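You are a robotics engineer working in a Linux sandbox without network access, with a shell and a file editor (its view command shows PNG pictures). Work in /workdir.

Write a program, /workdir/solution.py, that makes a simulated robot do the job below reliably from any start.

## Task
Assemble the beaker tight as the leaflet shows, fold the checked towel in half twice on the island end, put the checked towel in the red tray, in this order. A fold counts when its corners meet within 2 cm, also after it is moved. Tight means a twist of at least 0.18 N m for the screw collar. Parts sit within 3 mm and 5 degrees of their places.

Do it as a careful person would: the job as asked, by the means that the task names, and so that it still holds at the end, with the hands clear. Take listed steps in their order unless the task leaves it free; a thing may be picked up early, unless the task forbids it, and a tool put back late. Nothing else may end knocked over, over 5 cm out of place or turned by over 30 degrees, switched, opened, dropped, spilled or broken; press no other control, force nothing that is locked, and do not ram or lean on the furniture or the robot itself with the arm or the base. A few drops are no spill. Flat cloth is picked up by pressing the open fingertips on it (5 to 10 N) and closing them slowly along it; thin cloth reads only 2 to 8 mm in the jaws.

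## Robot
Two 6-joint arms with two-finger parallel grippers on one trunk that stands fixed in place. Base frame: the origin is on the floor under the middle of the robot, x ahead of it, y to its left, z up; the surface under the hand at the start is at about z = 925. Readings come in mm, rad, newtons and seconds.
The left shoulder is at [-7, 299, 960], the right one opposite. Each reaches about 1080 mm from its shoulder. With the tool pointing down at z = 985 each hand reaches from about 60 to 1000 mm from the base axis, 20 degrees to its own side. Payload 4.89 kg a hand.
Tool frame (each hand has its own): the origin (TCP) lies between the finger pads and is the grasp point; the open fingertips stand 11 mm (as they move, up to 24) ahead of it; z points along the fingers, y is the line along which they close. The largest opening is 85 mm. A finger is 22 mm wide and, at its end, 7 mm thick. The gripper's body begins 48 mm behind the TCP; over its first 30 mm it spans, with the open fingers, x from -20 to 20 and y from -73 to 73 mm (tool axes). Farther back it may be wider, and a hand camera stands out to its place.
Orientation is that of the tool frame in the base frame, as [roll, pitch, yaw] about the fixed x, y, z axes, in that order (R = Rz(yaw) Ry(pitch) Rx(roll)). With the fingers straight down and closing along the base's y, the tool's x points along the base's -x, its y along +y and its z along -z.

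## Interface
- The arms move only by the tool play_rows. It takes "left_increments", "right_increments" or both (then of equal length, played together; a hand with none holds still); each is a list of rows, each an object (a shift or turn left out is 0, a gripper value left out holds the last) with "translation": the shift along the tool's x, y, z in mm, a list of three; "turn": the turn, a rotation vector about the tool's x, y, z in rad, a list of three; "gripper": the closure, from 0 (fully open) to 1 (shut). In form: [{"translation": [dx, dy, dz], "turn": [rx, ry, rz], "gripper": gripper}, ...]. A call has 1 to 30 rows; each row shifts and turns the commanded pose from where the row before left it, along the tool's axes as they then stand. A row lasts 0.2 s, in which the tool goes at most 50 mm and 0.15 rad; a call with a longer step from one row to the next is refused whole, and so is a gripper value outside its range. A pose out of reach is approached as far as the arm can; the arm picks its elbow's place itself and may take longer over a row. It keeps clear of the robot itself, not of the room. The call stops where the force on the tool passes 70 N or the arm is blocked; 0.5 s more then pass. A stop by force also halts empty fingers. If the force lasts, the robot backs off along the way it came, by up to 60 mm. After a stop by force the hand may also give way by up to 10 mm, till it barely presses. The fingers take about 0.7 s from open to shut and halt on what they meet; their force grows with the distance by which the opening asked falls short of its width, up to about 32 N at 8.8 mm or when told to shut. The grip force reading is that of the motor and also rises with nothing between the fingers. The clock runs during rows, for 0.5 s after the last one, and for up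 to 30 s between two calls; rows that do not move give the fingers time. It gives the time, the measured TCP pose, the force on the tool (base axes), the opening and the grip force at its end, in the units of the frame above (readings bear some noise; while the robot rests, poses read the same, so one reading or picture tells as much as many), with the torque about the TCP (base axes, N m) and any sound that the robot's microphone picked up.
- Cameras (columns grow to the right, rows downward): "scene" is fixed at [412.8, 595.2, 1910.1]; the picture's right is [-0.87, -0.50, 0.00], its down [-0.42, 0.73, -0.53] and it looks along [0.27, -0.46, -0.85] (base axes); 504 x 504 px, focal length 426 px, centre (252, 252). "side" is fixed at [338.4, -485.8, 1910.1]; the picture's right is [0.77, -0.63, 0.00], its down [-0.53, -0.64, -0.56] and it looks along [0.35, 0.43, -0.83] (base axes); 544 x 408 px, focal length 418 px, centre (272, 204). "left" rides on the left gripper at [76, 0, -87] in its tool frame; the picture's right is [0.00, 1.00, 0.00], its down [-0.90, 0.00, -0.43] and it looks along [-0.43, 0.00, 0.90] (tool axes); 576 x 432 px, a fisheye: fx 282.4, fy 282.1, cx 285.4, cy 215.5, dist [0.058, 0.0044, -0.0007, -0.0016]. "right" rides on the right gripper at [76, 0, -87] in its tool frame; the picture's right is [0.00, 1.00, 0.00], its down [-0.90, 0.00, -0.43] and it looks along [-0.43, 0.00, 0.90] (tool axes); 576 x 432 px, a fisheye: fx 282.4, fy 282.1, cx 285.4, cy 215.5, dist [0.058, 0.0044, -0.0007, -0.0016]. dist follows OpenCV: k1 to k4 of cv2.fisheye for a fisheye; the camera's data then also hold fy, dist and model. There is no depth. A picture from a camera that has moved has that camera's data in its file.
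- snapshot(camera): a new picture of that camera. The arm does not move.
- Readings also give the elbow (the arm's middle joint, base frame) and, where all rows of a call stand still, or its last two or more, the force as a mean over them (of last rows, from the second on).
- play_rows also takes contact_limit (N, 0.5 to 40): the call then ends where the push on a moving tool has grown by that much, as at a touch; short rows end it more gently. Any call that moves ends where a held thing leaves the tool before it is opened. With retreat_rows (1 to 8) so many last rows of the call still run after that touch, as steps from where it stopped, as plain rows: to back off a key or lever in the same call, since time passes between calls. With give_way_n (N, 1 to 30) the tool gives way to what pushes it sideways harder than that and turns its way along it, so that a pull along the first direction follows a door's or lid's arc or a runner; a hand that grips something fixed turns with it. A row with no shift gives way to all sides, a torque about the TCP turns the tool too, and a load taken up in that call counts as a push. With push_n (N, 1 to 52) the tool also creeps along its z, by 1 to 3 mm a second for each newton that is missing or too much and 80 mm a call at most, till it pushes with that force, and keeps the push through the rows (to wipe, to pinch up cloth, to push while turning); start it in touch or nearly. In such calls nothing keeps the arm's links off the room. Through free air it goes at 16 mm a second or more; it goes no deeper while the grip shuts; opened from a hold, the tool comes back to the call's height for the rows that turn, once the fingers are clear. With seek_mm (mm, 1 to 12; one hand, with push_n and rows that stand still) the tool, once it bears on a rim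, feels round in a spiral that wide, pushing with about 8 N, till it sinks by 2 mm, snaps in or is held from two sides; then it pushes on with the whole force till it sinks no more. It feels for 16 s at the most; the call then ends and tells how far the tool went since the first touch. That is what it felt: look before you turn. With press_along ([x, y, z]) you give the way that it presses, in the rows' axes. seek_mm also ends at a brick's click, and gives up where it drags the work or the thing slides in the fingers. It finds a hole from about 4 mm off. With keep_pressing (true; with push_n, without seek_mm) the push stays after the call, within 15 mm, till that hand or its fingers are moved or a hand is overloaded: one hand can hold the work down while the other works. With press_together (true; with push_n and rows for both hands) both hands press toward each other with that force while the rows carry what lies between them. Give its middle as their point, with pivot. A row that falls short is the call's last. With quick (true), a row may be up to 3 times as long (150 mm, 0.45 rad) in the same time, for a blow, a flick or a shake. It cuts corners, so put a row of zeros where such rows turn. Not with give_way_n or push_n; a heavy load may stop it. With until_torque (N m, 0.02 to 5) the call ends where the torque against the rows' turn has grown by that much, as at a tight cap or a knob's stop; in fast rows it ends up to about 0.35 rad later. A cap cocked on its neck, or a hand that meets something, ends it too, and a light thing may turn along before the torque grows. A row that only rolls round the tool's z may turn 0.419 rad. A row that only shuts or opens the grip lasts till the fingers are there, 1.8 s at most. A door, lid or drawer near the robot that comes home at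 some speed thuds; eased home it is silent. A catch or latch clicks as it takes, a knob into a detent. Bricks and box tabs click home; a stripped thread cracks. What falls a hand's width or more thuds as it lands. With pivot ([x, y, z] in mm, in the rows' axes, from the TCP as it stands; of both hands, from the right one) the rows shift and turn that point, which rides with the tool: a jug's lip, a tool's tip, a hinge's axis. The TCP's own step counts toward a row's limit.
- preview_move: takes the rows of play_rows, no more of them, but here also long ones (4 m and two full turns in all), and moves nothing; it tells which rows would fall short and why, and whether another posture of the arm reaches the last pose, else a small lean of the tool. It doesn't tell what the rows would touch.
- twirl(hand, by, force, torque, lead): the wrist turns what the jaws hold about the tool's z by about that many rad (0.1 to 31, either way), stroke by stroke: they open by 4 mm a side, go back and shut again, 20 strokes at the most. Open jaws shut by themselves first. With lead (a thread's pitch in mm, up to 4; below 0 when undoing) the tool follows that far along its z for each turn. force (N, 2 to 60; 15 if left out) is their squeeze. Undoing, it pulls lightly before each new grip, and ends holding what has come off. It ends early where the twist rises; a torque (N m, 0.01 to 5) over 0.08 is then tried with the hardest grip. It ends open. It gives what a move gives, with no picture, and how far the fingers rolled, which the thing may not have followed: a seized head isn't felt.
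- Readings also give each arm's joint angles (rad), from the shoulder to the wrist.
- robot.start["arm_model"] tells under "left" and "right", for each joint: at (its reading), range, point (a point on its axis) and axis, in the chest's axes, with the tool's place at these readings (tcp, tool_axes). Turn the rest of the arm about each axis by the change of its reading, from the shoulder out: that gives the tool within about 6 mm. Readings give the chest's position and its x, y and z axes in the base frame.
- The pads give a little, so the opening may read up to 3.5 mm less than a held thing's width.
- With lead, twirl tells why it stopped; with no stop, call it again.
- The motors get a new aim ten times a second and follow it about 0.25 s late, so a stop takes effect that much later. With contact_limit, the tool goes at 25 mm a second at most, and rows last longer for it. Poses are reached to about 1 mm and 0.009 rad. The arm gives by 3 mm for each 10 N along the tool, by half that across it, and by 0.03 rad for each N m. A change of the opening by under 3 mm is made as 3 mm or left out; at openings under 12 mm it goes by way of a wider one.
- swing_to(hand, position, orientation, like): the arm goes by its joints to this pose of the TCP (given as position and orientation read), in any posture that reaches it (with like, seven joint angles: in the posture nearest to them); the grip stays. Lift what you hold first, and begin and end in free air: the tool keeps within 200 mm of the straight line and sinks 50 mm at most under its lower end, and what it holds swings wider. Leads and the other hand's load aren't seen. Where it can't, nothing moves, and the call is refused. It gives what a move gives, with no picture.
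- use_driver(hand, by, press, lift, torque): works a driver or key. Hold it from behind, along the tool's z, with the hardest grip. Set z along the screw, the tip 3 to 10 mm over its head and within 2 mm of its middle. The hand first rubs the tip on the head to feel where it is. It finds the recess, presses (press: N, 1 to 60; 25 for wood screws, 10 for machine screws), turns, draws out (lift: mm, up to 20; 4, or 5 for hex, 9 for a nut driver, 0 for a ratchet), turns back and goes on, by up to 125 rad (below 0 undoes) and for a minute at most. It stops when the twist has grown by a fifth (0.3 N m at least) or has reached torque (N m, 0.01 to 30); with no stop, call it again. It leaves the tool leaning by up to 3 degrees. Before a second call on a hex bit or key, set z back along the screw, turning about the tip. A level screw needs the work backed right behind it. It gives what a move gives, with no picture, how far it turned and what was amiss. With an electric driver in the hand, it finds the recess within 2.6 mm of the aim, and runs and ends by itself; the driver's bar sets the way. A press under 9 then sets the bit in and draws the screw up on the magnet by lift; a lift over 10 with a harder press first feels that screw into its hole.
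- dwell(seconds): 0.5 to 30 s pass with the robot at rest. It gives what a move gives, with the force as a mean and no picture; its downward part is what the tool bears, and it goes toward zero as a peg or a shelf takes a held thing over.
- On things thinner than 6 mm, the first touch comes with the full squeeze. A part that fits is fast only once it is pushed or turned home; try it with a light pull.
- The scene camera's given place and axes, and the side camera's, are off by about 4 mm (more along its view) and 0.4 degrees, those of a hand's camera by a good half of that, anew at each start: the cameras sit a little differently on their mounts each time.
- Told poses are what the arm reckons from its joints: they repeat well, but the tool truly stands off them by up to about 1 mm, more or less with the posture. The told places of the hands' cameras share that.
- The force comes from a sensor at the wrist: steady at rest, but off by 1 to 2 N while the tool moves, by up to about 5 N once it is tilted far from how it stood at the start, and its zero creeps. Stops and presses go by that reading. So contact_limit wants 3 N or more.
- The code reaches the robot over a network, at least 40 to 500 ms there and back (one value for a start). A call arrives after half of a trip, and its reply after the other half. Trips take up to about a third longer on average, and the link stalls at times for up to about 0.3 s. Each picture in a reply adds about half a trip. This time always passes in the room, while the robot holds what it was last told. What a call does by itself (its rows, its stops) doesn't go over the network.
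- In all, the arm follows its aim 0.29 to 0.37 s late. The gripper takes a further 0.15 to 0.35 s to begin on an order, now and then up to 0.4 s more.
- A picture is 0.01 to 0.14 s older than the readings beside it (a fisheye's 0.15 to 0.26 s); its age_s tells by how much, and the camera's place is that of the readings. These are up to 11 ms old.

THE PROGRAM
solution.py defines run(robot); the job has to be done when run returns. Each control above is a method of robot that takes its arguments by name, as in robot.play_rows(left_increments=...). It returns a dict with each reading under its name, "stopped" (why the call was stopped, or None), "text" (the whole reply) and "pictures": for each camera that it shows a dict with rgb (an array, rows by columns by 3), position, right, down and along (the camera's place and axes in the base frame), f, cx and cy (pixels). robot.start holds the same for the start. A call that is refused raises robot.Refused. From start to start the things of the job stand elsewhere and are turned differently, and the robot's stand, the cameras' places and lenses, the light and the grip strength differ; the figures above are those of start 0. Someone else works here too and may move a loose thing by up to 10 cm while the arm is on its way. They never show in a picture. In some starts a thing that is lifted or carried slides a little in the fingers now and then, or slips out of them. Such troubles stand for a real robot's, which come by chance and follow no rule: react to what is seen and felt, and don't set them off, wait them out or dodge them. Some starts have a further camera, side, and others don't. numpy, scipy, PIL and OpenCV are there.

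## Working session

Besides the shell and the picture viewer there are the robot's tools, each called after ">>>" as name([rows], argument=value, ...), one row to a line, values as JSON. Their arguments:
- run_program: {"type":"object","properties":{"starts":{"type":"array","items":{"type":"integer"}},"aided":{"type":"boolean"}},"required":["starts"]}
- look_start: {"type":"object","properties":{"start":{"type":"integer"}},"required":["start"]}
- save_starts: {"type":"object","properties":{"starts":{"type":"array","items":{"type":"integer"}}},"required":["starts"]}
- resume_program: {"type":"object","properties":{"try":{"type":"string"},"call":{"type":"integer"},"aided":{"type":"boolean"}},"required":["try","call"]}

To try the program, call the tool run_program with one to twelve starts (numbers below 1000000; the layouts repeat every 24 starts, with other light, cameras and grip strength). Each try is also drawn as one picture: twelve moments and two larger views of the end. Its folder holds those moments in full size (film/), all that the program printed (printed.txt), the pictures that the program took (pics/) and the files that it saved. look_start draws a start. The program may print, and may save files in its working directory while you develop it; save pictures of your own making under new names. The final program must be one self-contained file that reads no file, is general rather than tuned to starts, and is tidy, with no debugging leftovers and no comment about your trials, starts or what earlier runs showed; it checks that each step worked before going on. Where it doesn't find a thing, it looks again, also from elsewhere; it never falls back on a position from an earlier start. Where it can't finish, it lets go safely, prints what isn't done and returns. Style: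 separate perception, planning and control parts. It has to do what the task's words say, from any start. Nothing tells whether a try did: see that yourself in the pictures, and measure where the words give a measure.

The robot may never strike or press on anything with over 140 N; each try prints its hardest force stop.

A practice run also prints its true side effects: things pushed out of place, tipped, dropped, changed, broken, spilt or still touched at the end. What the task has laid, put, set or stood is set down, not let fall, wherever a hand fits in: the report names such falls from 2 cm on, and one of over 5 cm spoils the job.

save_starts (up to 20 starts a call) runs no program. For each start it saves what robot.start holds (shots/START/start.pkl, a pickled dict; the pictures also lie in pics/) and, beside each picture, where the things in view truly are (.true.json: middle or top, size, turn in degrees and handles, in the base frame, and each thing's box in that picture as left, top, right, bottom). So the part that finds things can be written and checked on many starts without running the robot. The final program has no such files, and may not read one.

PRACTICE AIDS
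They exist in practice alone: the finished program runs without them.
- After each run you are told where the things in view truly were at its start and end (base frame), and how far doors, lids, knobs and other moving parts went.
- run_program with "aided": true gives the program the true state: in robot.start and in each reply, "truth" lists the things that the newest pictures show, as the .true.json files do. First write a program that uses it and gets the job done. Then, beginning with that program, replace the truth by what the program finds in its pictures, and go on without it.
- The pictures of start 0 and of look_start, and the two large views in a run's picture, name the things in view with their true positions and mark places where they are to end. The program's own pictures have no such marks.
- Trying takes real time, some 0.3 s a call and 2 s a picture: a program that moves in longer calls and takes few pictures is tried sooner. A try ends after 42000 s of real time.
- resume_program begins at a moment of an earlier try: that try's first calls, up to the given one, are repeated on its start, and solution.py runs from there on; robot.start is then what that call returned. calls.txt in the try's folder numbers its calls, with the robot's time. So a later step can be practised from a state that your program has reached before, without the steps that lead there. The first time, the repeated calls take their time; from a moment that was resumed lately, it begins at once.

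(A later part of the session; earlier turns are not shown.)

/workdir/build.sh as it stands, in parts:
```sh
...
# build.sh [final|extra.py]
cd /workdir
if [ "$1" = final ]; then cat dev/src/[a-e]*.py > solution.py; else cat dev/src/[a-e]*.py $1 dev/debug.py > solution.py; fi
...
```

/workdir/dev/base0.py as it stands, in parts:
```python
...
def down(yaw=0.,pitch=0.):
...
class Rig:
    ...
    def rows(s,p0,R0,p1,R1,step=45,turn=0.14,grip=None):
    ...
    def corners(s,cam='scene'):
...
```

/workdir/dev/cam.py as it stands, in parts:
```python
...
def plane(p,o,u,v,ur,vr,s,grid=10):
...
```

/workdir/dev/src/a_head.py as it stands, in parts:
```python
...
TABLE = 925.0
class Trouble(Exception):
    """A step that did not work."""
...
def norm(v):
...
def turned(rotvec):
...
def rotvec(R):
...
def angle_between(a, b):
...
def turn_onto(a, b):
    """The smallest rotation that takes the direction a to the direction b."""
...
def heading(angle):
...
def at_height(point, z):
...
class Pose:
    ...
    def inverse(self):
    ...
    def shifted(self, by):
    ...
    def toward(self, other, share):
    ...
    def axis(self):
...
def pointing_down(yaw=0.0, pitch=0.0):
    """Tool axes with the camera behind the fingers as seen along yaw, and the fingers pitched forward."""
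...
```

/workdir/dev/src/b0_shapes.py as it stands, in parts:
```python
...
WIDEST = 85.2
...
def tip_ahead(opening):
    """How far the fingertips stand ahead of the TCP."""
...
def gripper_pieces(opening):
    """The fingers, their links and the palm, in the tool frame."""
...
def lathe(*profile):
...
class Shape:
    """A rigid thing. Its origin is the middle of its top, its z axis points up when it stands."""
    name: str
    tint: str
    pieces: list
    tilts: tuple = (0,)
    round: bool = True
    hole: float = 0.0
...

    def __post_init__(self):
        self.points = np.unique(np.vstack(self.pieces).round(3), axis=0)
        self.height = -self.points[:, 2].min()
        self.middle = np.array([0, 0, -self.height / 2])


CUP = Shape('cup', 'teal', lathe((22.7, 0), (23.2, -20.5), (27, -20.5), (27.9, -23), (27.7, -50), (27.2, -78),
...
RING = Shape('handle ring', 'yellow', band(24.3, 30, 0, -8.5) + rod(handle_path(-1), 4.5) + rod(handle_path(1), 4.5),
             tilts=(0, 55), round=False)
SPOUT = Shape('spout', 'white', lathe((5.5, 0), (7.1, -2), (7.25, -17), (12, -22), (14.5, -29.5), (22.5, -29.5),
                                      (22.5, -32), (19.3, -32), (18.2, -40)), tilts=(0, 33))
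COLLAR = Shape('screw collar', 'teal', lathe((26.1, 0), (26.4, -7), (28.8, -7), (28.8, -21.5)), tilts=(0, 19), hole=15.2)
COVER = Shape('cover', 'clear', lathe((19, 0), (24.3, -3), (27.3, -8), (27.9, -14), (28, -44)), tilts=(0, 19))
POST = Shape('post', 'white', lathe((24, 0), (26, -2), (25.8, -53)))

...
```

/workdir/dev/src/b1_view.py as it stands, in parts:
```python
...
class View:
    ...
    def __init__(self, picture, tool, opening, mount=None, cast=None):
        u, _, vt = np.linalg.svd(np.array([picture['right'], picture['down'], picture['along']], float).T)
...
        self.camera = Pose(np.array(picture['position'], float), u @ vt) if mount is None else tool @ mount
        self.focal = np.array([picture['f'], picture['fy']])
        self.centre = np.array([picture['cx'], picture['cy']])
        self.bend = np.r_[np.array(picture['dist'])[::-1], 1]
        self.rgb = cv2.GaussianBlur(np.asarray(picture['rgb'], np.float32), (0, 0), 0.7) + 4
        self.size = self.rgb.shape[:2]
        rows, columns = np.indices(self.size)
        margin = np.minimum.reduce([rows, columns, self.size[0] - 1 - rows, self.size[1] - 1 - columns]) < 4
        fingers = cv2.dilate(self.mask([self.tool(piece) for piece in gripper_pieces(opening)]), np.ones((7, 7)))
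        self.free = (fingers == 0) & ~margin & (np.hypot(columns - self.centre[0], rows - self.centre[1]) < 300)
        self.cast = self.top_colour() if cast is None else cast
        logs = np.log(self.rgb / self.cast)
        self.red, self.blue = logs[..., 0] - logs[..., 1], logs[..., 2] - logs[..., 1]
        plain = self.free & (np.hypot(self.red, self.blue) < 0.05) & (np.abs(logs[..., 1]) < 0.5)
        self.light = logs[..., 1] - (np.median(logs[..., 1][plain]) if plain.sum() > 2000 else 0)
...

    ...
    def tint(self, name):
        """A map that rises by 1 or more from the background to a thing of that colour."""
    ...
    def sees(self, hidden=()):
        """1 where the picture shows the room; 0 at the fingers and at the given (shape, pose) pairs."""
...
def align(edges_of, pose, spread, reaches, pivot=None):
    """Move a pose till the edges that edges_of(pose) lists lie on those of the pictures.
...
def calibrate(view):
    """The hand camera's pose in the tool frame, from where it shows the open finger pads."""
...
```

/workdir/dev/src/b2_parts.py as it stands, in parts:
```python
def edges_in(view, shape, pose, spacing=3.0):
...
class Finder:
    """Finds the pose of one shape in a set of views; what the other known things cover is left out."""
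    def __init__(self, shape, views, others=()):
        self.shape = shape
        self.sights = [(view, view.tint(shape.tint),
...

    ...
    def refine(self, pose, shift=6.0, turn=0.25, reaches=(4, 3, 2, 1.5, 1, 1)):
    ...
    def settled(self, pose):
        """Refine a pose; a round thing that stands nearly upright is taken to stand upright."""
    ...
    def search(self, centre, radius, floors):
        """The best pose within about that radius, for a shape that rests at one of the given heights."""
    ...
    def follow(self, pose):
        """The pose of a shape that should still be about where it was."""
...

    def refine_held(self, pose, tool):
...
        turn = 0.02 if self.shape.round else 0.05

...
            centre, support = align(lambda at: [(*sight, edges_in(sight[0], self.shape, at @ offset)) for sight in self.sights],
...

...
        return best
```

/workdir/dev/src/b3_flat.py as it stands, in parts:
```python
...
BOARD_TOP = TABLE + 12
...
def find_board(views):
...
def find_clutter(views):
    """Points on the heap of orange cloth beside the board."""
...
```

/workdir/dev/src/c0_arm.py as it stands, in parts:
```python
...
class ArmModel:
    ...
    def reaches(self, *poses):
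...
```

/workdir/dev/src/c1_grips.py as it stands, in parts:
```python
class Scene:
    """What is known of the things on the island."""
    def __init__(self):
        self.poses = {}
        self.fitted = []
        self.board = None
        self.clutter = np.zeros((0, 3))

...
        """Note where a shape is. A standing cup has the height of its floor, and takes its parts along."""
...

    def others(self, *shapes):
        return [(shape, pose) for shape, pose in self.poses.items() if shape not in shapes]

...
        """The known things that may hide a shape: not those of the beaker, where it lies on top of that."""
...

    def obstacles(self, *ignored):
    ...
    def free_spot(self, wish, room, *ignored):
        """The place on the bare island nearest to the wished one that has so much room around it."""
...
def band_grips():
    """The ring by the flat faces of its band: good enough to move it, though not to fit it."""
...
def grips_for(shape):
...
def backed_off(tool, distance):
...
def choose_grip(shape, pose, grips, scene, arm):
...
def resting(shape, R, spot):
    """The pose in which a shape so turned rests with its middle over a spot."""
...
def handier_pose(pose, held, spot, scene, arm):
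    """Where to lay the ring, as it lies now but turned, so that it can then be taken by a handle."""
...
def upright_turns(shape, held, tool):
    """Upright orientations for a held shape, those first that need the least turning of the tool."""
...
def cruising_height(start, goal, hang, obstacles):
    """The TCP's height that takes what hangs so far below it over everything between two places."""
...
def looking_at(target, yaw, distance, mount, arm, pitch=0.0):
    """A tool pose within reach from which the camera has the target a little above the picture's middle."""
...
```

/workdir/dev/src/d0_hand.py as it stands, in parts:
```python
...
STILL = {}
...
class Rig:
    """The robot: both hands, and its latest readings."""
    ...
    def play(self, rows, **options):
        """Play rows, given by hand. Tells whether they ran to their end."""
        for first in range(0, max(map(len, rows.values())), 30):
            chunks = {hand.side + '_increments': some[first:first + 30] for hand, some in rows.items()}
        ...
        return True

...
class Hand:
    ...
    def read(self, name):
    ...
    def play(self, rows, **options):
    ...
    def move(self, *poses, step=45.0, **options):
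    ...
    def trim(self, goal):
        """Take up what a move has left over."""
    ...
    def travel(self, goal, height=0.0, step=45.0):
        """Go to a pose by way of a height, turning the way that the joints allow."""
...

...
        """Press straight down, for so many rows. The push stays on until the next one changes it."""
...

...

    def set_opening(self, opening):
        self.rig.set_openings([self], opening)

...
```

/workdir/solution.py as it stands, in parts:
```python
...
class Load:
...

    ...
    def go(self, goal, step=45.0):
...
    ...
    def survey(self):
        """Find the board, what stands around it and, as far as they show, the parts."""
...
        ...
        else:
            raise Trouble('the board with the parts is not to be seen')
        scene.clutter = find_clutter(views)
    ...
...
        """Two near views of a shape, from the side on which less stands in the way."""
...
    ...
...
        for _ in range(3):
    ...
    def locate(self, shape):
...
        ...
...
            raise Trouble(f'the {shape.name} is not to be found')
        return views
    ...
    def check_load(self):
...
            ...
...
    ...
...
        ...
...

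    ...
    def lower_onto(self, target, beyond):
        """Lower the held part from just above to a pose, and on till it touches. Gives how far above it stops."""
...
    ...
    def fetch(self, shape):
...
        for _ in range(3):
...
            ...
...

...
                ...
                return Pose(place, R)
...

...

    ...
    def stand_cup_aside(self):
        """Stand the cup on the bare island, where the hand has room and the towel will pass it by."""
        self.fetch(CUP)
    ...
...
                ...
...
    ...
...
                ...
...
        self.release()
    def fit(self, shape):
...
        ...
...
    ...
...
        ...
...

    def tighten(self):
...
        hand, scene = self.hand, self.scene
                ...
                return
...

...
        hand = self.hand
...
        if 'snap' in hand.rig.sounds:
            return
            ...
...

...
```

```bash
cd /workdir
python - <<'EOF'
import re
def sub(path, old, new, count=1):
    s = open(path).read()
    assert old in s, (path, old)
    open(path, 'w').write(s.replace(old, new, count))

# views know what the hand carries
sub('dev/src/b1_view.py', """        self.tool = tool
        self.camera""", """        self.tool, self.carried = tool, []
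        self.camera""")
sub('dev/src/b2_parts.py', """        self.sights = [(view, view.tint(shape.tint), view.sees(others)) for view in views]""",
"""        self.sights = [(view, view.tint(shape.tint),
                        view.sees([*others, *(load for load in view.carried if load[0] is not shape)])) for view in views]""")
s = open('dev/src/b2_parts.py').read()
s = s[:s.index('    def refine_held')] + '''    def refine_held(self, pose, tool):
        """The pose of a thing between the pads: it can only have slid and turned in their plane."""
        offset = Pose(pose(self.shape.middle), tool.R).inverse() @ pose
        turn = 0.02 if self.shape.round else 0.05

        def fit(slide, swing):
            guess = tool @ Pose(np.zeros(3), turned(swing * Y)) @ tool.inverse() @ pose.shifted(-slide * Z) @ offset.inverse()
            centre, support = align(lambda at: [(*sight, edges_in(sight[0], self.shape, at @ offset)) for sight in self.sights],
                                    guess, [2, 1, 2, turn, 0.06, turn], (5, 3, 2, 1.5, 1, 1))
            return centre @ offset, support / (1 + 0.01 * slide + abs(swing))

        best = fit(0, 0)
        if best[1] < 0.5:
            best = max([best] + [fit(slide, swing) for slide in (0, 5, 10) for swing in (0, -0.15, 0.15, -0.3, 0.3)],
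                       key=lambda found: found[1])
        return best

'''
open('dev/src/b2_parts.py', 'w').write(s)

sub('dev/src/b0_shapes.py', """    hole: float = 0.0
""", """    hole: float = 0.0
    sure: float = 0.42
""")
sub('dev/src/b0_shapes.py', """(26.6, -104), (25.8, -107)))""", """(26.6, -104), (25.8, -107)), sure=0.3)""")
sub('dev/src/b0_shapes.py', """POST = Shape('post', 'white', lathe((24, 0), (26, -2), (25.8, -53)))
""", """POST = Shape('post', 'white', lathe((24, 0), (26, -2), (25.8, -53)))

# The heights of the parts' tops over that of the cup: as they are put on, and of the collar once it is tight.
SEATS = {RING: -12.0, SPOUT: 32.0, COLLAR: 13.5, COVER: 47.0}
TIGHT_COLLAR = 9.0
COLLAR_STEP_WIDTH, COLLAR_STEP_HEIGHT = 52.5, 7.0
""")

sub('dev/src/c1_grips.py', """        self.poses = {}
        self.board = None
        self.clutter = np.zeros((0, 3))

    def others(self, *shapes):
        return [(shape, pose) for shape, pose in self.poses.items() if shape not in shapes]
""", """        self.poses = {}
        self.fitted = []
        self.board = None
        self.clutter = np.zeros((0, 3))

    def note(self, shape, pose):
        \"\"\"Note where a shape is. A standing cup has the height of its floor, and takes its parts along.\"\"\"
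        if shape is CUP:
            for floor in (TABLE, BOARD_TOP):
                if pose.axis[2] > 0.999 and abs(pose.p[2] - CUP.height - floor) < 5:
                    pose = Pose(at_height(pose.p, floor + CUP.height))
            for part in self.fitted:
                self.poses[part] = self.poses[part].shifted(pose.p - self.poses[CUP].p)
        self.poses[shape] = pose

    def others(self, *shapes):
        return [(shape, pose) for shape, pose in self.poses.items() if shape not in shapes]

    def hiding(self, shape):
        \"\"\"The known things that may hide a shape: not those of the beaker, where it lies on top of that.\"\"\"
        on_top = shape is not CUP and {shape, CUP} <= set(self.poses) and norm(self.poses[shape].p - self.poses[CUP].p) < 60
        return self.others(shape, *([CUP] + self.fitted) * bool(on_top))
""")

sub('dev/src/d0_hand.py', """    def set_opening(self, opening):
""", """    def press(self, force, count=6):
        \"\"\"Press straight down, for so many rows. The push stays on until the next one changes it.\"\"\"
        self.play([STILL] * count, push_n=force, press_along=list(self.pose.R.T @ -Z))

    def ease(self):
        self.press(1, 8)

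    def set_opening(self, opening):
""")
EOF
cat > dev/src/d1_beaker.py <<'EOF'

@dataclass
class Load:
    """A part between the fingers: its pose in the tool frame, and the opening that it reads."""
    shape: Shape
    held: Pose
    width: float


class Handler:
    """Finds, takes and puts down the beaker's parts with one hand."""

    def __init__(self, hand, scene):
        self.hand, self.scene, self.load = hand, scene, None

    def go(self, goal, step=45.0):
        """Travel to a pose, over whatever stands in the way."""
        start, body = self.hand.pose, gripper_pieces(self.hand.opening)
        body = np.vstack(body + [self.load.held(self.load.shape.points)] if self.load else body)
        hang = max(-(body @ pose.R[2]).min() for pose in (start, start.toward(goal, 0.5), goal))
        self.hand.travel(goal, cruising_height(start.p, goal.p, hang, self.scene.obstacles()), step)

    def look(self):
        view = self.hand.look()
        view.carried = [(self.load.shape, view.tool @ self.load.held)] if self.load else []
        return view

    def views_of(self, target, distance, yaws):
        views = []
        for yaw in yaws:
            self.go(looking_at(target, yaw, distance + 60 * bool(self.load), self.hand.mount, self.hand.arm))
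            views.append(self.look())
        return views

    def floors(self, shape):
        return [TABLE, BOARD_TOP] + [BOARD_TOP + 13] * (shape is RING)

    def survey(self):
        """Find the board, what stands around it and, as far as they show, the parts."""
        scene = self.scene
        for middle in ([760, -330], [700, -450], [700, -150]):
            views = self.views_of(at_height(middle, TABLE), 400, (0.9, -0.9, 0))
            scene.board = find_board(views)
            if scene.board:
                break
        else:
            raise Trouble('the board with the parts is not to be seen')
        scene.clutter = find_clutter(views)
        for shape in (RING, CUP, COLLAR, POST, SPOUT, COVER):
            pose, support = Finder(shape, views, scene.others(shape)).search(scene.board.centre, 200, self.floors(shape))
            if support > shape.sure:
                scene.note(shape, pose)

    def close_views(self, shape):
        """Two near views of a shape, from the side on which less stands in the way."""
        middle = self.scene.poses[shape](shape.middle)
        offsets = self.scene.obstacles(shape, *self.scene.fitted) - middle
        in_way = lambda yaw: np.sum(norm(offsets - np.outer(offsets[:, 2], Z - 0.5 * heading(yaw))) < 45)
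        yaws = min([(0.9, -0.9), (1.7, 0), (0, -1.7)], key=lambda pair: sum(map(in_way, pair)))
        return self.views_of(middle, 230 + 0.4 * shape.height, yaws)

    def confirm(self, shape):
        """Look from near by where a shape is noted, and correct the note. Gives the views if it is there."""
        for _ in range(3):
            views, noted = self.close_views(shape), self.scene.poses[shape]
            finder = Finder(shape, views, self.scene.hiding(shape))
            pose, support = finder.follow(noted)
            if support < shape.sure + 0.12:
                pose, support = max((pose, support), finder.search(noted.p, 110, self.floors(shape)), key=lambda fit: fit[1])
            if support < shape.sure - 0.1:
                break
            self.scene.note(shape, pose)
            if norm(pose(shape.middle) - noted(shape.middle)) < 30:
                return views if support > shape.sure else None
        return None

    def locate(self, shape):
        """Find a shape, if need be by looking round for it, and give two near views of it."""
        scene = self.scene
        last = scene.poses[shape].p if shape in scene.poses else scene.board.centre
        places = [last, scene.board.centre] + [last + 220 * heading(a) for a in np.radians([180, 120, 240, 60, 300])]
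        views = shape in scene.poses and self.confirm(shape)
        while places and not views:
            place = at_height(np.clip(places.pop(0)[:2], [430, -650], [850, 100]), TABLE)
            finder = Finder(shape, self.views_of(place, 380, (0.9, 0, -0.9)), scene.others(shape))
            pose, support = finder.search(place, 230, self.floors(shape))
            if support > shape.sure - 0.1:
                scene.note(shape, pose)
                views = self.confirm(shape)
        if not views:
            raise Trouble(f'the {shape.name} is not to be found')
        return views

    def still_there(self, shape, view):
        return Finder(shape, [view], self.scene.hiding(shape)).support(self.scene.poses[shape]) > 0.12

    def check_load(self):
        """Measure how the held part sits in the fingers, and give the view."""
        view, load = self.look(), self.load
        pose, support = Finder(load.shape, [view]).refine_held(view.tool @ load.held, view.tool)
        if abs(self.hand.opening - load.width) > 4 or support < 0.1:
            self.load = None
            self.scene.poses[load.shape] = resting(load.shape, np.eye(3), at_height(view.tool(load.held.p), TABLE))
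            raise Trouble(f'the {load.shape.name} has left the fingers')
        if support > 0.2:
            load.held, view.carried = view.tool.inverse() @ pose, [(load.shape, pose)]
        return view

    def take(self, shape, grip, views):
        """Close the fingers on a located shape and lift it a little."""
        hand, scene, first = self.hand, self.scene, self.scene.poses[shape]
        hand.set_opening(grip.opening)
        brink = 8 + tip_ahead(grip.opening) - (grip.tool.inverse()(shape.points)[:, 2].min() if shape.round else 0)
        self.go(backed_off(first @ grip.tool, brink + 30))
        hand.move(backed_off(first @ grip.tool, brink), step=5, contact_limit=6)
        last = self.look()
        pose, _ = Finder(shape, views + [last], scene.hiding(shape)).settled(first)
        if shape.round:
            pose = Pose(pose.p, turn_onto(first.axis, pose.axis) @ first.R)
        scene.poses[shape], tool = pose, pose @ grip.tool
        if self.still_there(shape, last):
            hand.trim(backed_off(tool, brink))
            if hand.move(tool, step=5, contact_limit=6) or norm(hand.pose.p - tool.p) < 2.5:
                hand.set_opening(grip.width - 3 if shape is COVER else 0)
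                if abs(hand.opening - grip.width) < 3.5:
                    self.load = Load(shape, hand.pose.inverse() @ pose if shape.round else grip.held.inverse(), hand.opening)
                    del scene.poses[shape]
                    hand.rise(18)
                    return self.check_load()
                hand.set_opening(grip.opening)
        hand.move(backed_off(tool, brink + 30), step=20)
        raise Trouble(f'the fingers have missed the {shape.name}')

    def tool_for(self, target):
        return target @ self.load.held.inverse()

    def lower_onto(self, target, beyond):
        """Lower the held part from just above to a pose, and on till it touches. Gives how far above it stops."""
        self.hand.move(self.tool_for(target).shifted(-beyond * Z), step=2.5, contact_limit=4)
        return self.hand.pose(self.load.held.p)[2] - target.p[2]

    def release(self):
        load, self.load = self.load, None
        self.scene.note(load.shape, self.hand.pose @ load.held)
        self.hand.set_opening(load.width + 16)
        self.hand.move(backed_off(self.hand.pose, 55), step=15)

    def put_down(self, target):
        self.go(self.tool_for(target).shifted(25 * Z), 25)
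        self.check_load()
        self.hand.trim(self.tool_for(target).shifted(10 * Z))
        self.lower_onto(target, 15)
        self.release()

    def fetch(self, shape):
        """Have a part in the hand, held so that it can be fitted."""
        arm, scene = self.hand.arm, self.scene
        while self.load:
            return self.check_load()
        for _ in range(3):
            views = self.locate(shape)
            pose = scene.poses[shape]
            grip = choose_grip(shape, pose, grips_for(shape), scene, arm)
            if grip:
                return self.take(shape, grip, views)
            grip = shape is RING and choose_grip(shape, pose, list(band_grips()), scene, arm)
            if not grip:
                break
            self.take(shape, grip, views)
            spot = scene.free_spot(scene.board.corners[3] - 100 * X, 110)
            self.put_down(handier_pose(pose, self.load.held, spot, scene, arm))
        raise Trouble(f'the {shape.name} cannot be taken as it lies')

    def upright_at(self, place):
        """A pose of the held part with its top at that place, one that the arm can reach."""
        for R in upright_turns(self.load.shape, self.load.held, self.hand.pose):
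            tool = self.tool_for(Pose(place, R))
            if self.hand.arm.reaches(tool, tool.shifted(90 * Z)):
                return Pose(place, R)
        raise Trouble(f'the place of the {self.load.shape.name} is out of reach')


def persist(step, *args, tries=5):
    """Do a step; where it doesn't work, do it anew."""
    for tries_left in reversed(range(tries)):
        try:
            return step(*args)
        except Trouble:
            if not tries_left:
                raise


class Assembler(Handler):
    """Puts the beaker together."""

    ENTRY = {RING: 22, SPOUT: 9, COLLAR: 10, COVER: 8}
    WISHED_TWIST, LEAST_TWIST = 0.30, 0.22

    def assemble(self):
        self.survey()
        persist(self.stand_cup_aside)
        for shape in (RING, SPOUT, COLLAR):
            persist(self.fit, shape)
        persist(self.tighten, tries=3)
        persist(self.close_cover)

    def stand_cup_aside(self):
        """Stand the cup on the bare island, where the hand has room and the towel will pass it by."""
        self.fetch(CUP)
        spot = self.scene.free_spot(self.scene.board.corners[0] - 110 * X - 10 * Y, 110)
        self.put_down(self.upright_at(spot + CUP.height * Z))

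    def aim(self, shape):
        """Bring the held part just over its seat on the cup, and give that seat."""
        scene, views = self.scene, []
        for rise, aside in ((55, 90), (8, 0)):
            seat = self.upright_at(scene.poses[CUP].p + SEATS[shape] * Z)
            tool = self.tool_for(seat)
            self.go(tool.shifted((self.ENTRY[shape] + rise) * Z + aside * at_height(tool.R[:, 1], 0)), 25)
            views.append(self.check_load())
            cup, support = Finder(CUP, views, scene.others(CUP)).refine(scene.poses[CUP], [3, 3, 0.2], 1e-4)
            scene.note(CUP, cup if support > 0.2 else scene.poses[CUP])
            if support < 0.2 or not self.still_there(CUP, views[-1]):
                self.locate(CUP)
                raise Trouble('the cup keeps moving')
        seat = Pose(scene.poses[CUP].p + SEATS[shape] * Z, seat.R)
        self.hand.trim(self.tool_for(seat).shifted((self.ENTRY[shape] + 3) * Z))
        return seat

    def put_on(self, shape):
        self.fetch(shape)
        seat = self.aim(shape)
        if self.lower_onto(seat, 3) > 2.5:
            self.hand.press(4 if shape is RING else 10)
            self.hand.ease()
            if self.hand.pose(self.load.held.p)[2] - seat.p[2] > 3:
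                self.hand.rise(30)
                raise Trouble(f'the {shape.name} does not go onto the cup')
        self.release()

    def fit(self, shape):
        """Put a part on the cup, and see that it sits there."""
        scene = self.scene
        self.put_on(shape)
        views = self.locate(CUP)
        seat = Pose(scene.poses[CUP].p + SEATS[shape] * Z, scene.poses[shape].R)
        pose, support = Finder(shape, views).settled(seat)
        if support < 0.25 or norm(pose.p - seat.p) > 4 or angle_between(pose.axis, Z) > 0.1:
            raise Trouble(f'the {shape.name} does not sit in its place')
        scene.poses[shape] = Pose(seat.p, pose.R)
        scene.fitted.append(shape)

    def grip_collar(self):
        """Grip the collar by its upper step, with the wrist turned back for a long stroke."""
        hand, top = self.hand, self.scene.poses[COLLAR].p
        bearing = np.arctan2(*(top - hand.arm.points[0])[1::-1])
        tool = Pose(top + (tip_ahead(COLLAR_STEP_WIDTH) - COLLAR_STEP_HEIGHT + 1.5) * Z, pointing_down(bearing + 2.2))
        hand.set_opening(70)
        self.go(tool.shifted(35 * Z))
        if self.still_there(CUP, self.look()) and hand.move(tool.shifted(3 * Z), step=5, contact_limit=6):
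            hand.trim(tool)
            hand.set_opening(0)
            if abs(hand.opening - COLLAR_STEP_WIDTH) < 2.5:
                return
            hand.set_opening(70)
        hand.rise(40)
        self.locate(CUP)
        raise Trouble('the fingers have missed the collar')

    def tighten(self):
        """Screw the collar down. The fingertips push on its ledge, which keeps the cup from turning along."""
        hand, scene = self.hand, self.scene
        for _ in range(4):
            self.grip_collar()
            rest, twist = hand.read('moment')[2], 0.0
            hand.press(35)
            if not hand.play([{'turn': [0, 0, 0.15]}] * 30, push_n=35, until_torque=0.08):
                hand.press(52)
                for _ in range(11):
                    hand.play([{'turn': [0, 0, 0.025]}] * 3, push_n=52)
                    twist = max(twist, hand.read('moment')[2] - rest)
                    if twist > self.WISHED_TWIST:
                        break
            hand.ease()
            top = hand.pose.p + (COLLAR_STEP_HEIGHT - tip_ahead(COLLAR_STEP_WIDTH)) * Z
            scene.note(CUP, Pose(at_height(top, scene.poses[CUP].p[2])))
            scene.poses[COLLAR] = Pose(top)
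            hand.set_opening(70)
            hand.rise(35)
            if twist > self.LEAST_TWIST and top[2] - scene.poses[CUP].p[2] < TIGHT_COLLAR + 1.8:
                return
        raise Trouble('the collar does not come tight')

    def close_cover(self):
        """Put the cover on and press it home with the fingertips, till it snaps."""
        hand = self.hand
        self.put_on(COVER)
        if 'snap' in hand.rig.sounds:
            return
        tool = Pose(self.scene.poses[COVER].p + tip_ahead(10) * Z, pointing_down())
        self.go(tool.shifted(25 * Z))
        hand.set_opening(10)
        if self.still_there(CUP, self.look()):
            hand.trim(tool.shifted(10 * Z))
            hand.move(tool.shifted(-5 * Z), step=2.5, contact_limit=4)
            for force in (15, 30, 42, 52):
                hand.press(force, 8)
                if 'snap' in hand.rig.sounds:
                    break
            hand.ease()
        snapped = 'snap' in hand.rig.sounds
        hand.rise(60)
        hand.set_opening(WIDEST)
        if not snapped:
            self.locate(CUP)
            raise Trouble('the cover does not snap on')
EOF
python - <<'EOF'
def sub(path, old, new, count=1):
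    s = open(path).read()
    assert old in s, (path, old)
    open(path, 'w').write(s.replace(old, new, count))
import os; os.chdir('/workdir')
sub('dev/src/d0_hand.py', """        self.sounds = ''
        for first""", """        for first""")
sub('dev/src/d1_beaker.py', """        hand = self.hand
        self.put_on(COVER)
""", """        hand = self.hand
        self.fetch(COVER)
        hand.rig.sounds = ''
        self.put_on(COVER)
""")
sub('dev/src/d1_beaker.py', """        while self.load:
            return self.check_load()
""", """        if self.load:
            return self.check_load()
""")
EOF
cat > dev/src/e_job.py <<'EOF'


# ======================================================================================================
# The job
# ======================================================================================================

def run(robot):
    rig, scene = Rig(robot), Scene()
    rig.left.calibrate(Pose(np.array([430.0, 330, 1230]), pointing_down(0, 0.15)))
    rig.right.calibrate(Pose(np.array([470.0, -330, 1230]), pointing_down(0, 0.15)))
    Assembler(rig.right, scene).assemble()
EOF
cat > dev/debug.py <<'EOF'


# ---- development hooks (not part of the final program)
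import pickle, time, traceback, functools, os
np.set_printoptions(precision=1, suppress=True, linewidth=200)
_LOG = open('log.txt', 'w'); _T = {}; _STATE = {'n': 0, 'rig': None, 'scene': None}; _CHECK = {}
_NAMES = {'cup': 'beaker cup', 'handle ring': 'handle ring', 'spout': 'spout', 'screw collar': 'screw collar', 'cover': 'spout cover'}
def _fmt(a):
    if isinstance(a, (float, np.floating)): return f'{a:.2f}'
    if isinstance(a, Pose): return f'{a.p} tilt {np.degrees(angle_between(a.axis, Z)):.0f}'
    if isinstance(a, Shape): return a.name
    if isinstance(a, Cloth): return f'{a.corners[:, :2].round().astype(int).tolist()} size {a.size} fill {a.fill:.2f} stray {a.stray:.0f} whole {a.whole}'
    if isinstance(a, Quad): return f'{a.corners[:, :2].round().astype(int).tolist()}'
    if isinstance(a, (tuple, list)): return '(' + ', '.join(_fmt(x) for x in a[:6]) + ')'
    if isinstance(a, Hand): return a.side
    if isinstance(a, (View, Grip)): return type(a).__name__
    return str(a)[:160]
def DEBUG(*a):
    rig = _STATE['rig']
    print(f"{_STATE['n']:4} {rig.reading['time'] if rig else 0:6.1f}", *[_fmt(x) for x in a], file=_LOG, flush=True)
def _err(shape, pose):
    t = _T.get(_NAMES.get(shape.name))
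    if not t or pose is None: return ''
    return f"err {pose([0, 0, -27 if shape is RING else -shape.height / 2]) - t['centre']} truetilt {t['tilt']}"
class _Spy:
    def __init__(s, robot): s.robot, s.start, s.Refused = robot, robot.start, robot.Refused
    def __getattr__(s, name):
        def call(**k):
            r = getattr(s.robot, name)(**k); _STATE['n'] += 1
            if name == 'snapshot':
                for t in r.get('truth') or []: _T[t['name']] = t
            else:
                heard = [l for l in r['text'].splitlines() if l.startswith('heard')]
                stop = r['stopped'] if r['stopped'] and 'as much as was asked' not in r['stopped'] else ''
                if heard or stop: DEBUG('  !!', stop[:90], *heard)
                if k.get('push_n', 0) > 30 and not k['right_increments'][0] == {}: DEBUG('    twist', r['right_moment'][2], 'z', r['right_position'][2])
            return r
        return call
def _wrap(cls, name, after=None):
    f = getattr(cls, name, None)
    if f is None: return
    @functools.wraps(f)
    def g(s, *a, **k):
        try: r = f(s, *a, **k)
        except Trouble as e:
            if not getattr(e, 'told', 0): DEBUG('TROUBLE in', name, e); e.told = 1
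            raise
        if after: after(s, r, *a, **k)
        else: DEBUG(name, *a, '->', r)
        return r
    setattr(cls, name, g)
_SHAPES = {s.name: s for s in (CUP, RING, SPOUT, COLLAR, COVER, POST)}
def _plain(a):
    if isinstance(a, Shape): return ('@Shape', a.name)
    if isinstance(a, (Pose, Quad)): return ('@obj', type(a).__name__, _plain(vars(a)))
    if isinstance(a, dict): return ('@dict', [(_plain(k), _plain(v)) for k, v in a.items()])
    if isinstance(a, list): return [_plain(x) for x in a]
    return a
def _back(a):
    if isinstance(a, tuple) and a and isinstance(a[0], str):
        if a[0] == '@Shape': return _SHAPES[a[1]]
        if a[0] == '@obj': return globals()[a[1]](**_back(a[2]))
        if a[0] == '@dict': return {_back(k): _back(v) for k, v in a[1]}
    return [_back(x) for x in a] if isinstance(a, list) else a
def CHECK(tag):
    rig = _STATE['rig']
    _CHECK[_STATE['n']] = _plain(dict(scene=vars(_STATE['scene']), start={k: v for k, v in _STATE['start'].items() if k not in ('pictures', 'truth')},
                                      hands={h.side: [h.mount, h.cast] for h in (rig.left, rig.right)}))
    pickle.dump(_CHECK, open('check.pkl', 'wb')); DEBUG('== CHECK', tag)
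def RESUME(robot):
    """dev/resume.txt: try folder and call number"""
    folder, n = open('/workdir/dev/resume.txt').read().split()
    checks = pickle.load(open(f'/workdir/runs/{folder}/check.pkl', 'rb'))
    state = _back(checks[max(k for k in checks if k <= int(n))])
    now, robot.start = robot.start, state['start']
    rig, scene = Rig(robot), Scene()
    rig.reading = now; _STATE['n'] = int(n); vars(scene).update(state['scene'])
    for h in (rig.left, rig.right): h.mount, h.cast = state['hands'][h.side]
    return rig, scene
def _hook(cls, key):
    init = cls.__init__
    def g(s, *a):
        init(s, *a); _STATE[key] = s
        if key == 'rig': _STATE['start'] = a[0].start
    cls.__init__ = g
_hook(Rig, 'rig'); _hook(Scene, 'scene')
_VIEWS = []
def _looked(s, v):
    v.n = _STATE['n']
    _VIEWS.append(dict(n=v.n, side=s.side, tool=(v.tool.p, v.tool.R), opening=s.opening, mount=None if s.mount is None else (s.mount.p, s.mount.R), cast=s.cast, truth=dict(_T)))
_wrap(Hand, 'look', _looked)
_wrap(Finder, 'search', lambda s, r, *a, **k: DEBUG('  search', s.shape, *r, _err(s.shape, r[0])))
_wrap(Finder, 'follow', lambda s, r, *a, **k: DEBUG('  follow', s.shape, *r, _err(s.shape, r[0])))
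_wrap(Finder, 'support', lambda s, r, p: DEBUG('  support', s.shape, r, _err(s.shape, p)))
_wrap(Finder, 'refine_held', lambda s, r, p, tool, *a, **k: DEBUG('  held', s.shape, r[1], 'moved', tool.R.T @ (r[0](s.shape.middle) - p(s.shape.middle)), np.degrees(tool.R.T @ rotvec(r[0].R @ p.R.T)), _err(s.shape, r[0])))
_settled = Finder.settled
def _settled_log(s, pose):
    import sys
    r = _settled(s, pose)
    if sys._getframe(1).f_code.co_name == 'fit': DEBUG('  sits', s.shape, r[1], 'off', r[0].p - pose.p, 'tilt', np.degrees(angle_between(r[0].axis, Z)), _err(s.shape, r[0]))
    return r
Finder.settled = _settled_log
_wrap(Handler, 'take', lambda s, r, shape, *a, **k: DEBUG('take', shape, 'opening', s.hand.opening, 'lean', np.degrees(angle_between(s.hand.pose.axis, -Z))))
_wrap(Handler, 'lower_onto', lambda s, r, *a, **k: DEBUG('  lowered', r))
for _n in ('survey', 'stand_cup_aside', 'fit', 'tighten', 'close_cover'):
    _wrap(Assembler, _n, lambda s, r, *a, _n=_n: CHECK(_n + ' ' + ' '.join(map(_fmt, a))))
if 'Folder' in globals(): exec(open('/workdir/dev/debug_towel.py').read())
_run = run
def run(robot):
    t0 = time.time()
    try: _run(_Spy(robot))
    except Exception: DEBUG('CRASH'); traceback.print_exc(file=_LOG); print(traceback.format_exc().splitlines()[-1])
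    DEBUG('end; real s', time.time() - t0)
    pickle.dump(_VIEWS, open('views.pkl', 'wb'))
EOF
./build.sh
```

```text
(no output)
```

>>> run_program(starts=[1,2,7,12], aided=true)

```text
start 1: the program ran to its end; ended at 468 s after 290 calls; force stops 0; side effects: none; picture: runs/020_start1/film.png
truly, at the start (base frame, mm): beaker cup middle [633.0, -244.0, 990.0], turned -81.0 degrees; handle ring middle [885.0, -337.0, 970.0], turned -91.0 degrees; spout middle [777.0, -244.0, 957.0], turned -126.0 degrees; screw collar middle [641.0, -393.0, 948.0], turned 57.0 degrees; spout cover middle [766.0, -412.0, 959.0], turned -13.0 degrees; checked towel middle [726.0, 17.0, 926.0], its own corners [[574.0, 220.0, 926.0], [579.0, -192.0, 926.0], [879.0, -188.0, 926.0], [871.0, 224.0, 926.0]], 100% lying open; island end top [690.0, -113.0, 925.0], turned -90.0 degrees; tray top [693.0, 371.0, 929.0], turned -90.0 degrees
truly, at the end (base frame, mm): beaker cup middle [519.0, -452.0, 978.0], turned -84.0 degrees; handle ring middle [519.0, -452.0, 993.0], turned 176.0 degrees; spout middle [519.0, -452.0, 1044.0], turned -132.0 degrees; screw collar middle [519.0, -452.0, 1030.0], turned -123.0 degrees; spout cover middle [519.0, -452.0, 1056.0], turned -13.0 degrees; checked towel middle [726.0, 17.0, 926.0], its own corners [[574.0, 220.0, 926.0], [579.0, -192.0, 926.0], [879.0, -188.0, 926.0], [871.0, 224.0, 926.0]], 100% lying open; island end top [690.0, -113.0, 925.0], turned -90.0 degrees; tray top [693.0, 371.0, 929.0], turned -90.0 degrees; orange t-shirt middle [711.0, -589.0, 955.0], its own corners (two of the hem, then the upper outer ends) [[679.0, -600.0, 934.0], [705.0, -607.0, 926.0], [769.0, -675.0, 926.0], [684.0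, -489.0, 927.0]], the middle of its top edge [755.0, -572.0, 927.0], 21% lying open; drying board middle [780.0, -336.0, 957.0], turned -91.0 degrees; red tray middle [693.0, 371.0, 942.0], turned -90.0 degrees

start 2: the program ran to its end; ended at 525 s after 275 calls; force stops 0; side effects: none; picture: runs/020_start2/film.png
truly, at the start (base frame, mm): beaker cup middle [589.0, -241.0, 990.0], turned 102.0 degrees; handle ring middle [820.0, -273.0, 958.0], turned 19.0 degrees; spout middle [700.0, -142.0, 957.0], turned 27.0 degrees; screw collar middle [556.0, -337.0, 944.0], turned 118.0 degrees; spout cover middle [672.0, -257.0, 959.0], turned 10.0 degrees; checked towel middle [676.0, 121.0, 926.0], its own corners [[536.0, 332.0, 926.0], [517.0, -79.0, 926.0], [817.0, -92.0, 926.0], [833.0, 319.0, 926.0]], 100% lying open; island end top [640.0, -12.0, 925.0], turned -90.0 degrees; tray top [672.0, 436.0, 929.0], turned -93.0 degrees; drying board middle [695.0, -224.0, 957.0], turned -85.0 degrees
truly, at the end (base frame, mm): beaker cup middle [429.0, -388.0, 978.0], turned 100.0 degrees; handle ring middle [429.0, -388.0, 993.0], turned 178.0 degrees; spout middle [429.0, -388.0, 1044.0], turned 21.0 degrees; screw collar middle [429.0, -388.0, 1030.0], turned 47.0 degrees; spout cover middle [429.0, -388.0, 1056.0], turned 11.0 degrees; checked towel middle [676.0, 121.0, 926.0], its own corners [[536.0, 332.0, 926.0], [517.0, -79.0, 926.0], [817.0, -92.0, 926.0], [833.0, 319.0, 926.0]], 100% lying open; island end top [640.0, -12.0, 925.0], turned -90.0 degrees; tray top [672.0, 436.0, 929.0], turned -93.0 degrees; orange t-shirt middle [661.0, -489.0, 955.0], its own corners (two of the hem, then the upper outer ends)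 [[629.0, -500.0, 934.0], [655.0, -507.0, 926.0], [719.0, -575.0, 926.0], [634.0, -389.0, 927.0]], the middle of its top edge [705.0, -472.0, 927.0], 21% lying open; drying board middle [695.0, -224.0, 957.0], turned -85.0 degrees; red tray middle [672.0, 436.0, 942.0], turned -93.0 degrees

start 7: the program ran to its end; ended at 520 s after 302 calls; force stops 0; side effects: none; picture: runs/020_start7/film.png
truly, at the start (base frame, mm): beaker cup middle [653.0, -242.0, 990.0], turned 0.0 degrees; handle ring middle [911.0, -266.0, 949.0], turned -10.0 degrees; spout middle [780.0, -261.0, 957.0], turned -98.0 degrees; screw collar middle [640.0, -374.0, 948.0], turned -32.0 degrees; spout cover middle [765.0, -437.0, 959.0], turned -152.0 degrees; checked towel middle [800.0, 13.0, 926.0], its own corners [[651.0, 217.0, 926.0], [650.0, -194.0, 926.0], [950.0, -194.0, 926.0], [948.0, 217.0, 926.0]], 100% lying open; island end top [740.0, -113.0, 925.0], turned -90.0 degrees; tray top [695.0, 359.0, 929.0], turned -85.0 degrees
truly, at the end (base frame, mm): beaker cup middle [520.0, -448.0, 978.0], turned -3.0 degrees; handle ring middle [520.0, -447.0, 993.0], turned 178.0 degrees; spout middle [520.0, -448.0, 1044.0], turned -106.0 degrees; screw collar middle [520.0, -448.0, 1030.0], turned 145.0 degrees; spout cover middle [520.0, -448.0, 1056.0], turned -152.0 degrees; checked towel middle [800.0, 13.0, 926.0], its own corners [[651.0, 217.0, 926.0], [650.0, -194.0, 926.0], [950.0, -194.0, 926.0], [948.0, 217.0, 926.0]], 100% lying open; island end top [740.0, -113.0, 925.0], turned -90.0 degrees; tray top [695.0, 359.0, 929.0], turned -85.0 degrees; orange t-shirt middle [761.0, -589.0, 955.0], its own corners (two of the hem, then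 the upper outer ends) [[729.0, -600.0, 934.0], [755.0, -607.0, 926.0], [819.0, -675.0, 926.0], [734.0, -489.0, 927.0]], the middle of its top edge [805.0, -572.0, 927.0], 21% lying open; drying board middle [787.0, -335.0, 957.0], turned -93.0 degrees; red tray middle [695.0, 359.0, 942.0], turned -85.0 degrees

start 12: the program ran to its end; ended at 461 s after 262 calls; force stops 0; side effects: none; picture: runs/020_start12/film.png
truly, at the start (base frame, mm): beaker cup middle [610.0, -238.0, 990.0], turned -64.0 degrees; handle ring middle [816.0, -221.0, 953.0], turned 48.0 degrees; spout middle [774.0, -411.0, 952.0], turned -62.0 degrees; screw collar middle [607.0, -341.0, 948.0], turned -59.0 degrees; spout cover middle [706.0, -308.0, 959.0], turned 176.0 degrees; checked towel middle [724.0, 72.0, 926.0], its own corners [[577.0, 278.0, 926.0], [572.0, -133.0, 926.0], [872.0, -136.0, 926.0], [874.0, 275.0, 926.0]], 100% lying open; island end top [640.0, -62.0, 925.0], turned -90.0 degrees; tray top [663.0, 391.0, 929.0], turned -90.0 degrees
truly, at the end (base frame, mm): beaker cup middle [446.0, -384.0, 978.0], turned -69.0 degrees; handle ring middle [446.0, -384.0, 993.0], turned -5.0 degrees; spout middle [446.0, -384.0, 1044.0], turned -75.0 degrees; screw collar middle [446.0, -384.0, 1030.0], turned 116.0 degrees; spout cover middle [446.0, -384.0, 1056.0], turned 175.0 degrees; checked towel middle [724.0, 72.0, 926.0], its own corners [[577.0, 278.0, 926.0], [572.0, -133.0, 926.0], [872.0, -136.0, 926.0], [874.0, 275.0, 926.0]], 100% lying open; island end top [640.0, -62.0, 925.0], turned -90.0 degrees; tray top [663.0, 391.0, 929.0], turned -90.0 degrees; orange t-shirt middle [661.0, -539.0, 955.0], its own corners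 (two of the hem, then the upper outer ends) [[629.0, -550.0, 934.0], [655.0, -557.0, 926.0], [719.0, -625.0, 926.0], [634.0, -439.0, 927.0]], the middle of its top edge [705.0, -522.0, 927.0], 21% lying open; drying board middle [720.0, -280.0, 957.0], turned -97.0 degrees; red tray middle [663.0, 391.0, 942.0], turned -90.0 degrees
```

```bash
cd /workdir; for s in 1 2 7 12; do echo "== $s"; grep -E "TROUBLE|CRASH|!!|sits|lowered|take|end;" runs/020_start$s/log.txt | grep -v "torque grew" | cut -c1-130; grep twist runs/020_start$s/log.txt | awk '{printf "%s/%s ", $4, $6}'; echo; done
```

```text
== 1
  37   63.6 take cup opening 55.20 lean 0.24
  44   73.4   lowered 0.90
  65  105.4 take handle ring opening 8.70 lean 0.72
  75  119.2   lowered 19.98
  78  124.6 TROUBLE in fit the handle ring does not go onto the cup
  90  136.7   lowered 19.87
  93  142.1 TROUBLE in fit the handle ring does not go onto the cup
 105  156.2   lowered -1.61
 113  167.5   sits handle ring 0.57 off [ 0.4 -0.1 -0.2] tilt 1.32 err [-0.2  1.2 -0.2] truetilt 0
 133  200.1 take spout opening 14.80 lean 0.15
 143  214.0   lowered -0.14
 151  224.4   sits spout 0.73 off [-0.8  0.1 -0.3] tilt 0.00 err [-0.3  0.7 -0.3] truetilt 0
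 171  257.5 take screw collar opening 56.80 lean 0.21
 181  270.6   lowered 1.79
 189  282.5   sits screw collar 0.67 off [-0.3 -0.3 -0.4] tilt 0.00 err [-0.3  0.4  0.4] truetilt 0
 263  429.7 take cover opening 54.90 lean 0.24
 274  443.8   lowered 6.49
 287  460.4   !!  heard: snap
 290  468.4 end; real s 586.69
0.05/1056.20 0.04/1054.30 -0.03/1054.30 0.18/1053.90 0.17/1053.90 0.24/1053.80 0.20/1053.80 0.29/1053.70 0.35/1053.70 
== 2
  37   69.2 take cup opening 54.80 lean 0.26
  42   77.7   lowered -0.01
  65  124.4 take handle ring opening 8.80 lean 5.27
  76  147.4   lowered 20.07
  79  153.2 TROUBLE in fit the handle ring does not go onto the cup
  91  169.1   lowered -1.38
  99  185.8   sits handle ring 0.55 off [-0.1  0.   0.7] tilt 1.06 err [ 0.5 -1.1  0.7] truetilt 0
 118  214.2 take spout opening 14.50 lean 0.41
 128  230.0   lowered 0.39
 136  241.8   sits spout 0.72 off [0.9 0.2 0.5] tilt 0.00 err [0.2 0.3 0.5] truetilt 0
 157  283.5 take screw collar opening 56.10 lean 18.71
 167  301.3   lowered -0.23
 175  318.2   sits screw collar 0.70 off [-0.2  0.1 -0.3] tilt 0.00 err [-0.1  0.1  0.5] truetilt 0
 246  479.0 take cover opening 54.80 lean 0.34
 258  495.7   lowered 3.09
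 272  516.3   !!  heard: snap
 275  525.0 end; real s 655.85
0.05/1056.40 0.02/1054.60 -0.01/1054.10 0.22/1053.80 0.24/1053.80 0.34/1053.80 
== 7
  36   61.6 take cup opening 55.90 lean 0.32
  43   72.1   lowered -0.58
  65  108.6 take handle ring opening 8.80 lean 54.03
  76  129.7   lowered -1.19
  85  148.0   sits handle ring 0.59 off [ 0.6  0.3 -1. ] tilt 0.92 err [ 0.6 -0.4 -1. ] truetilt 0
  97  167.0 TROUBLE in take the fingers have missed the spout
 124  211.6 take spout opening 14.30 lean 0.15
 134  226.8   lowered 0.67
 142  239.3   sits spout 0.80 off [ 0.2  0.3 -0. ] tilt 0.00 err [-0.   0.1 -0. ] truetilt 0
 162  271.3 take screw collar opening 56.40 lean 0.19
 172  284.9   lowered 6.93
 183  308.4   sits screw collar 0.72 off [ 0.   0.1 -0.1] tilt 0.00 err [ 0.6 -0.6  0.7] truetilt 0
 256  456.6 take cover opening 55.10 lean 0.43
 268  472.8   lowered 6.71
 271  478.3 TROUBLE in close_cover the cover does not go onto the cup
 285  492.4   lowered 6.79
 299  511.5   !!  heard: snap
 302  519.8 end; real s 655.76
0.03/1056.40 -0.02/1054.10 -0.02/1054.70 0.08/1054.30 0.14/1054.20 0.22/1054.20 0.10/1054.10 0.11/1054.10 0.21/1054.10 0.27/1054.10 
== 12
  36   63.1 take cup opening 56.00 lean 0.39
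  43   73.7   lowered 0.03
  66  112.4 take handle ring opening 8.80 lean 58.76
  76  129.6   lowered -2.03
  85  146.8   sits handle ring 0.54 off [-0.7  0.6  0.5] tilt 0.69 err [ 0.5 -0.3  0.5] truetilt 0
 105  178.7 take spout opening 14.80 lean 36.02
 115  193.9   lowered 0.32
 124  210.7   sits spout 0.76 off [0.1 0.1 0.6] tilt 0.00 err [ 0.5 -0.2  0.6] truetilt 0
 143  238.6 take screw collar opening 56.50 lean 0.15
 153  253.0   lowered -0.18
 161  264.1   sits screw collar 0.65 off [0.7 0.3 0.4] tilt 0.00 err [-0.  -0.3  1.2] truetilt 0
 234  420.4 take cover opening 55.20 lean 0.19
 246  435.6   lowered 6.58
 259  452.9   !!  heard: snap
 262  461.2 end; real s 579.87
0.03/1056.90 0.02/1054.40 -0.02/1054.60 0.13/1054.40 0.16/1054.30 0.10/1054.20 0.12/1054.20 0.14/1054.20 0.31/1054.20 0.32/1054.10 
```

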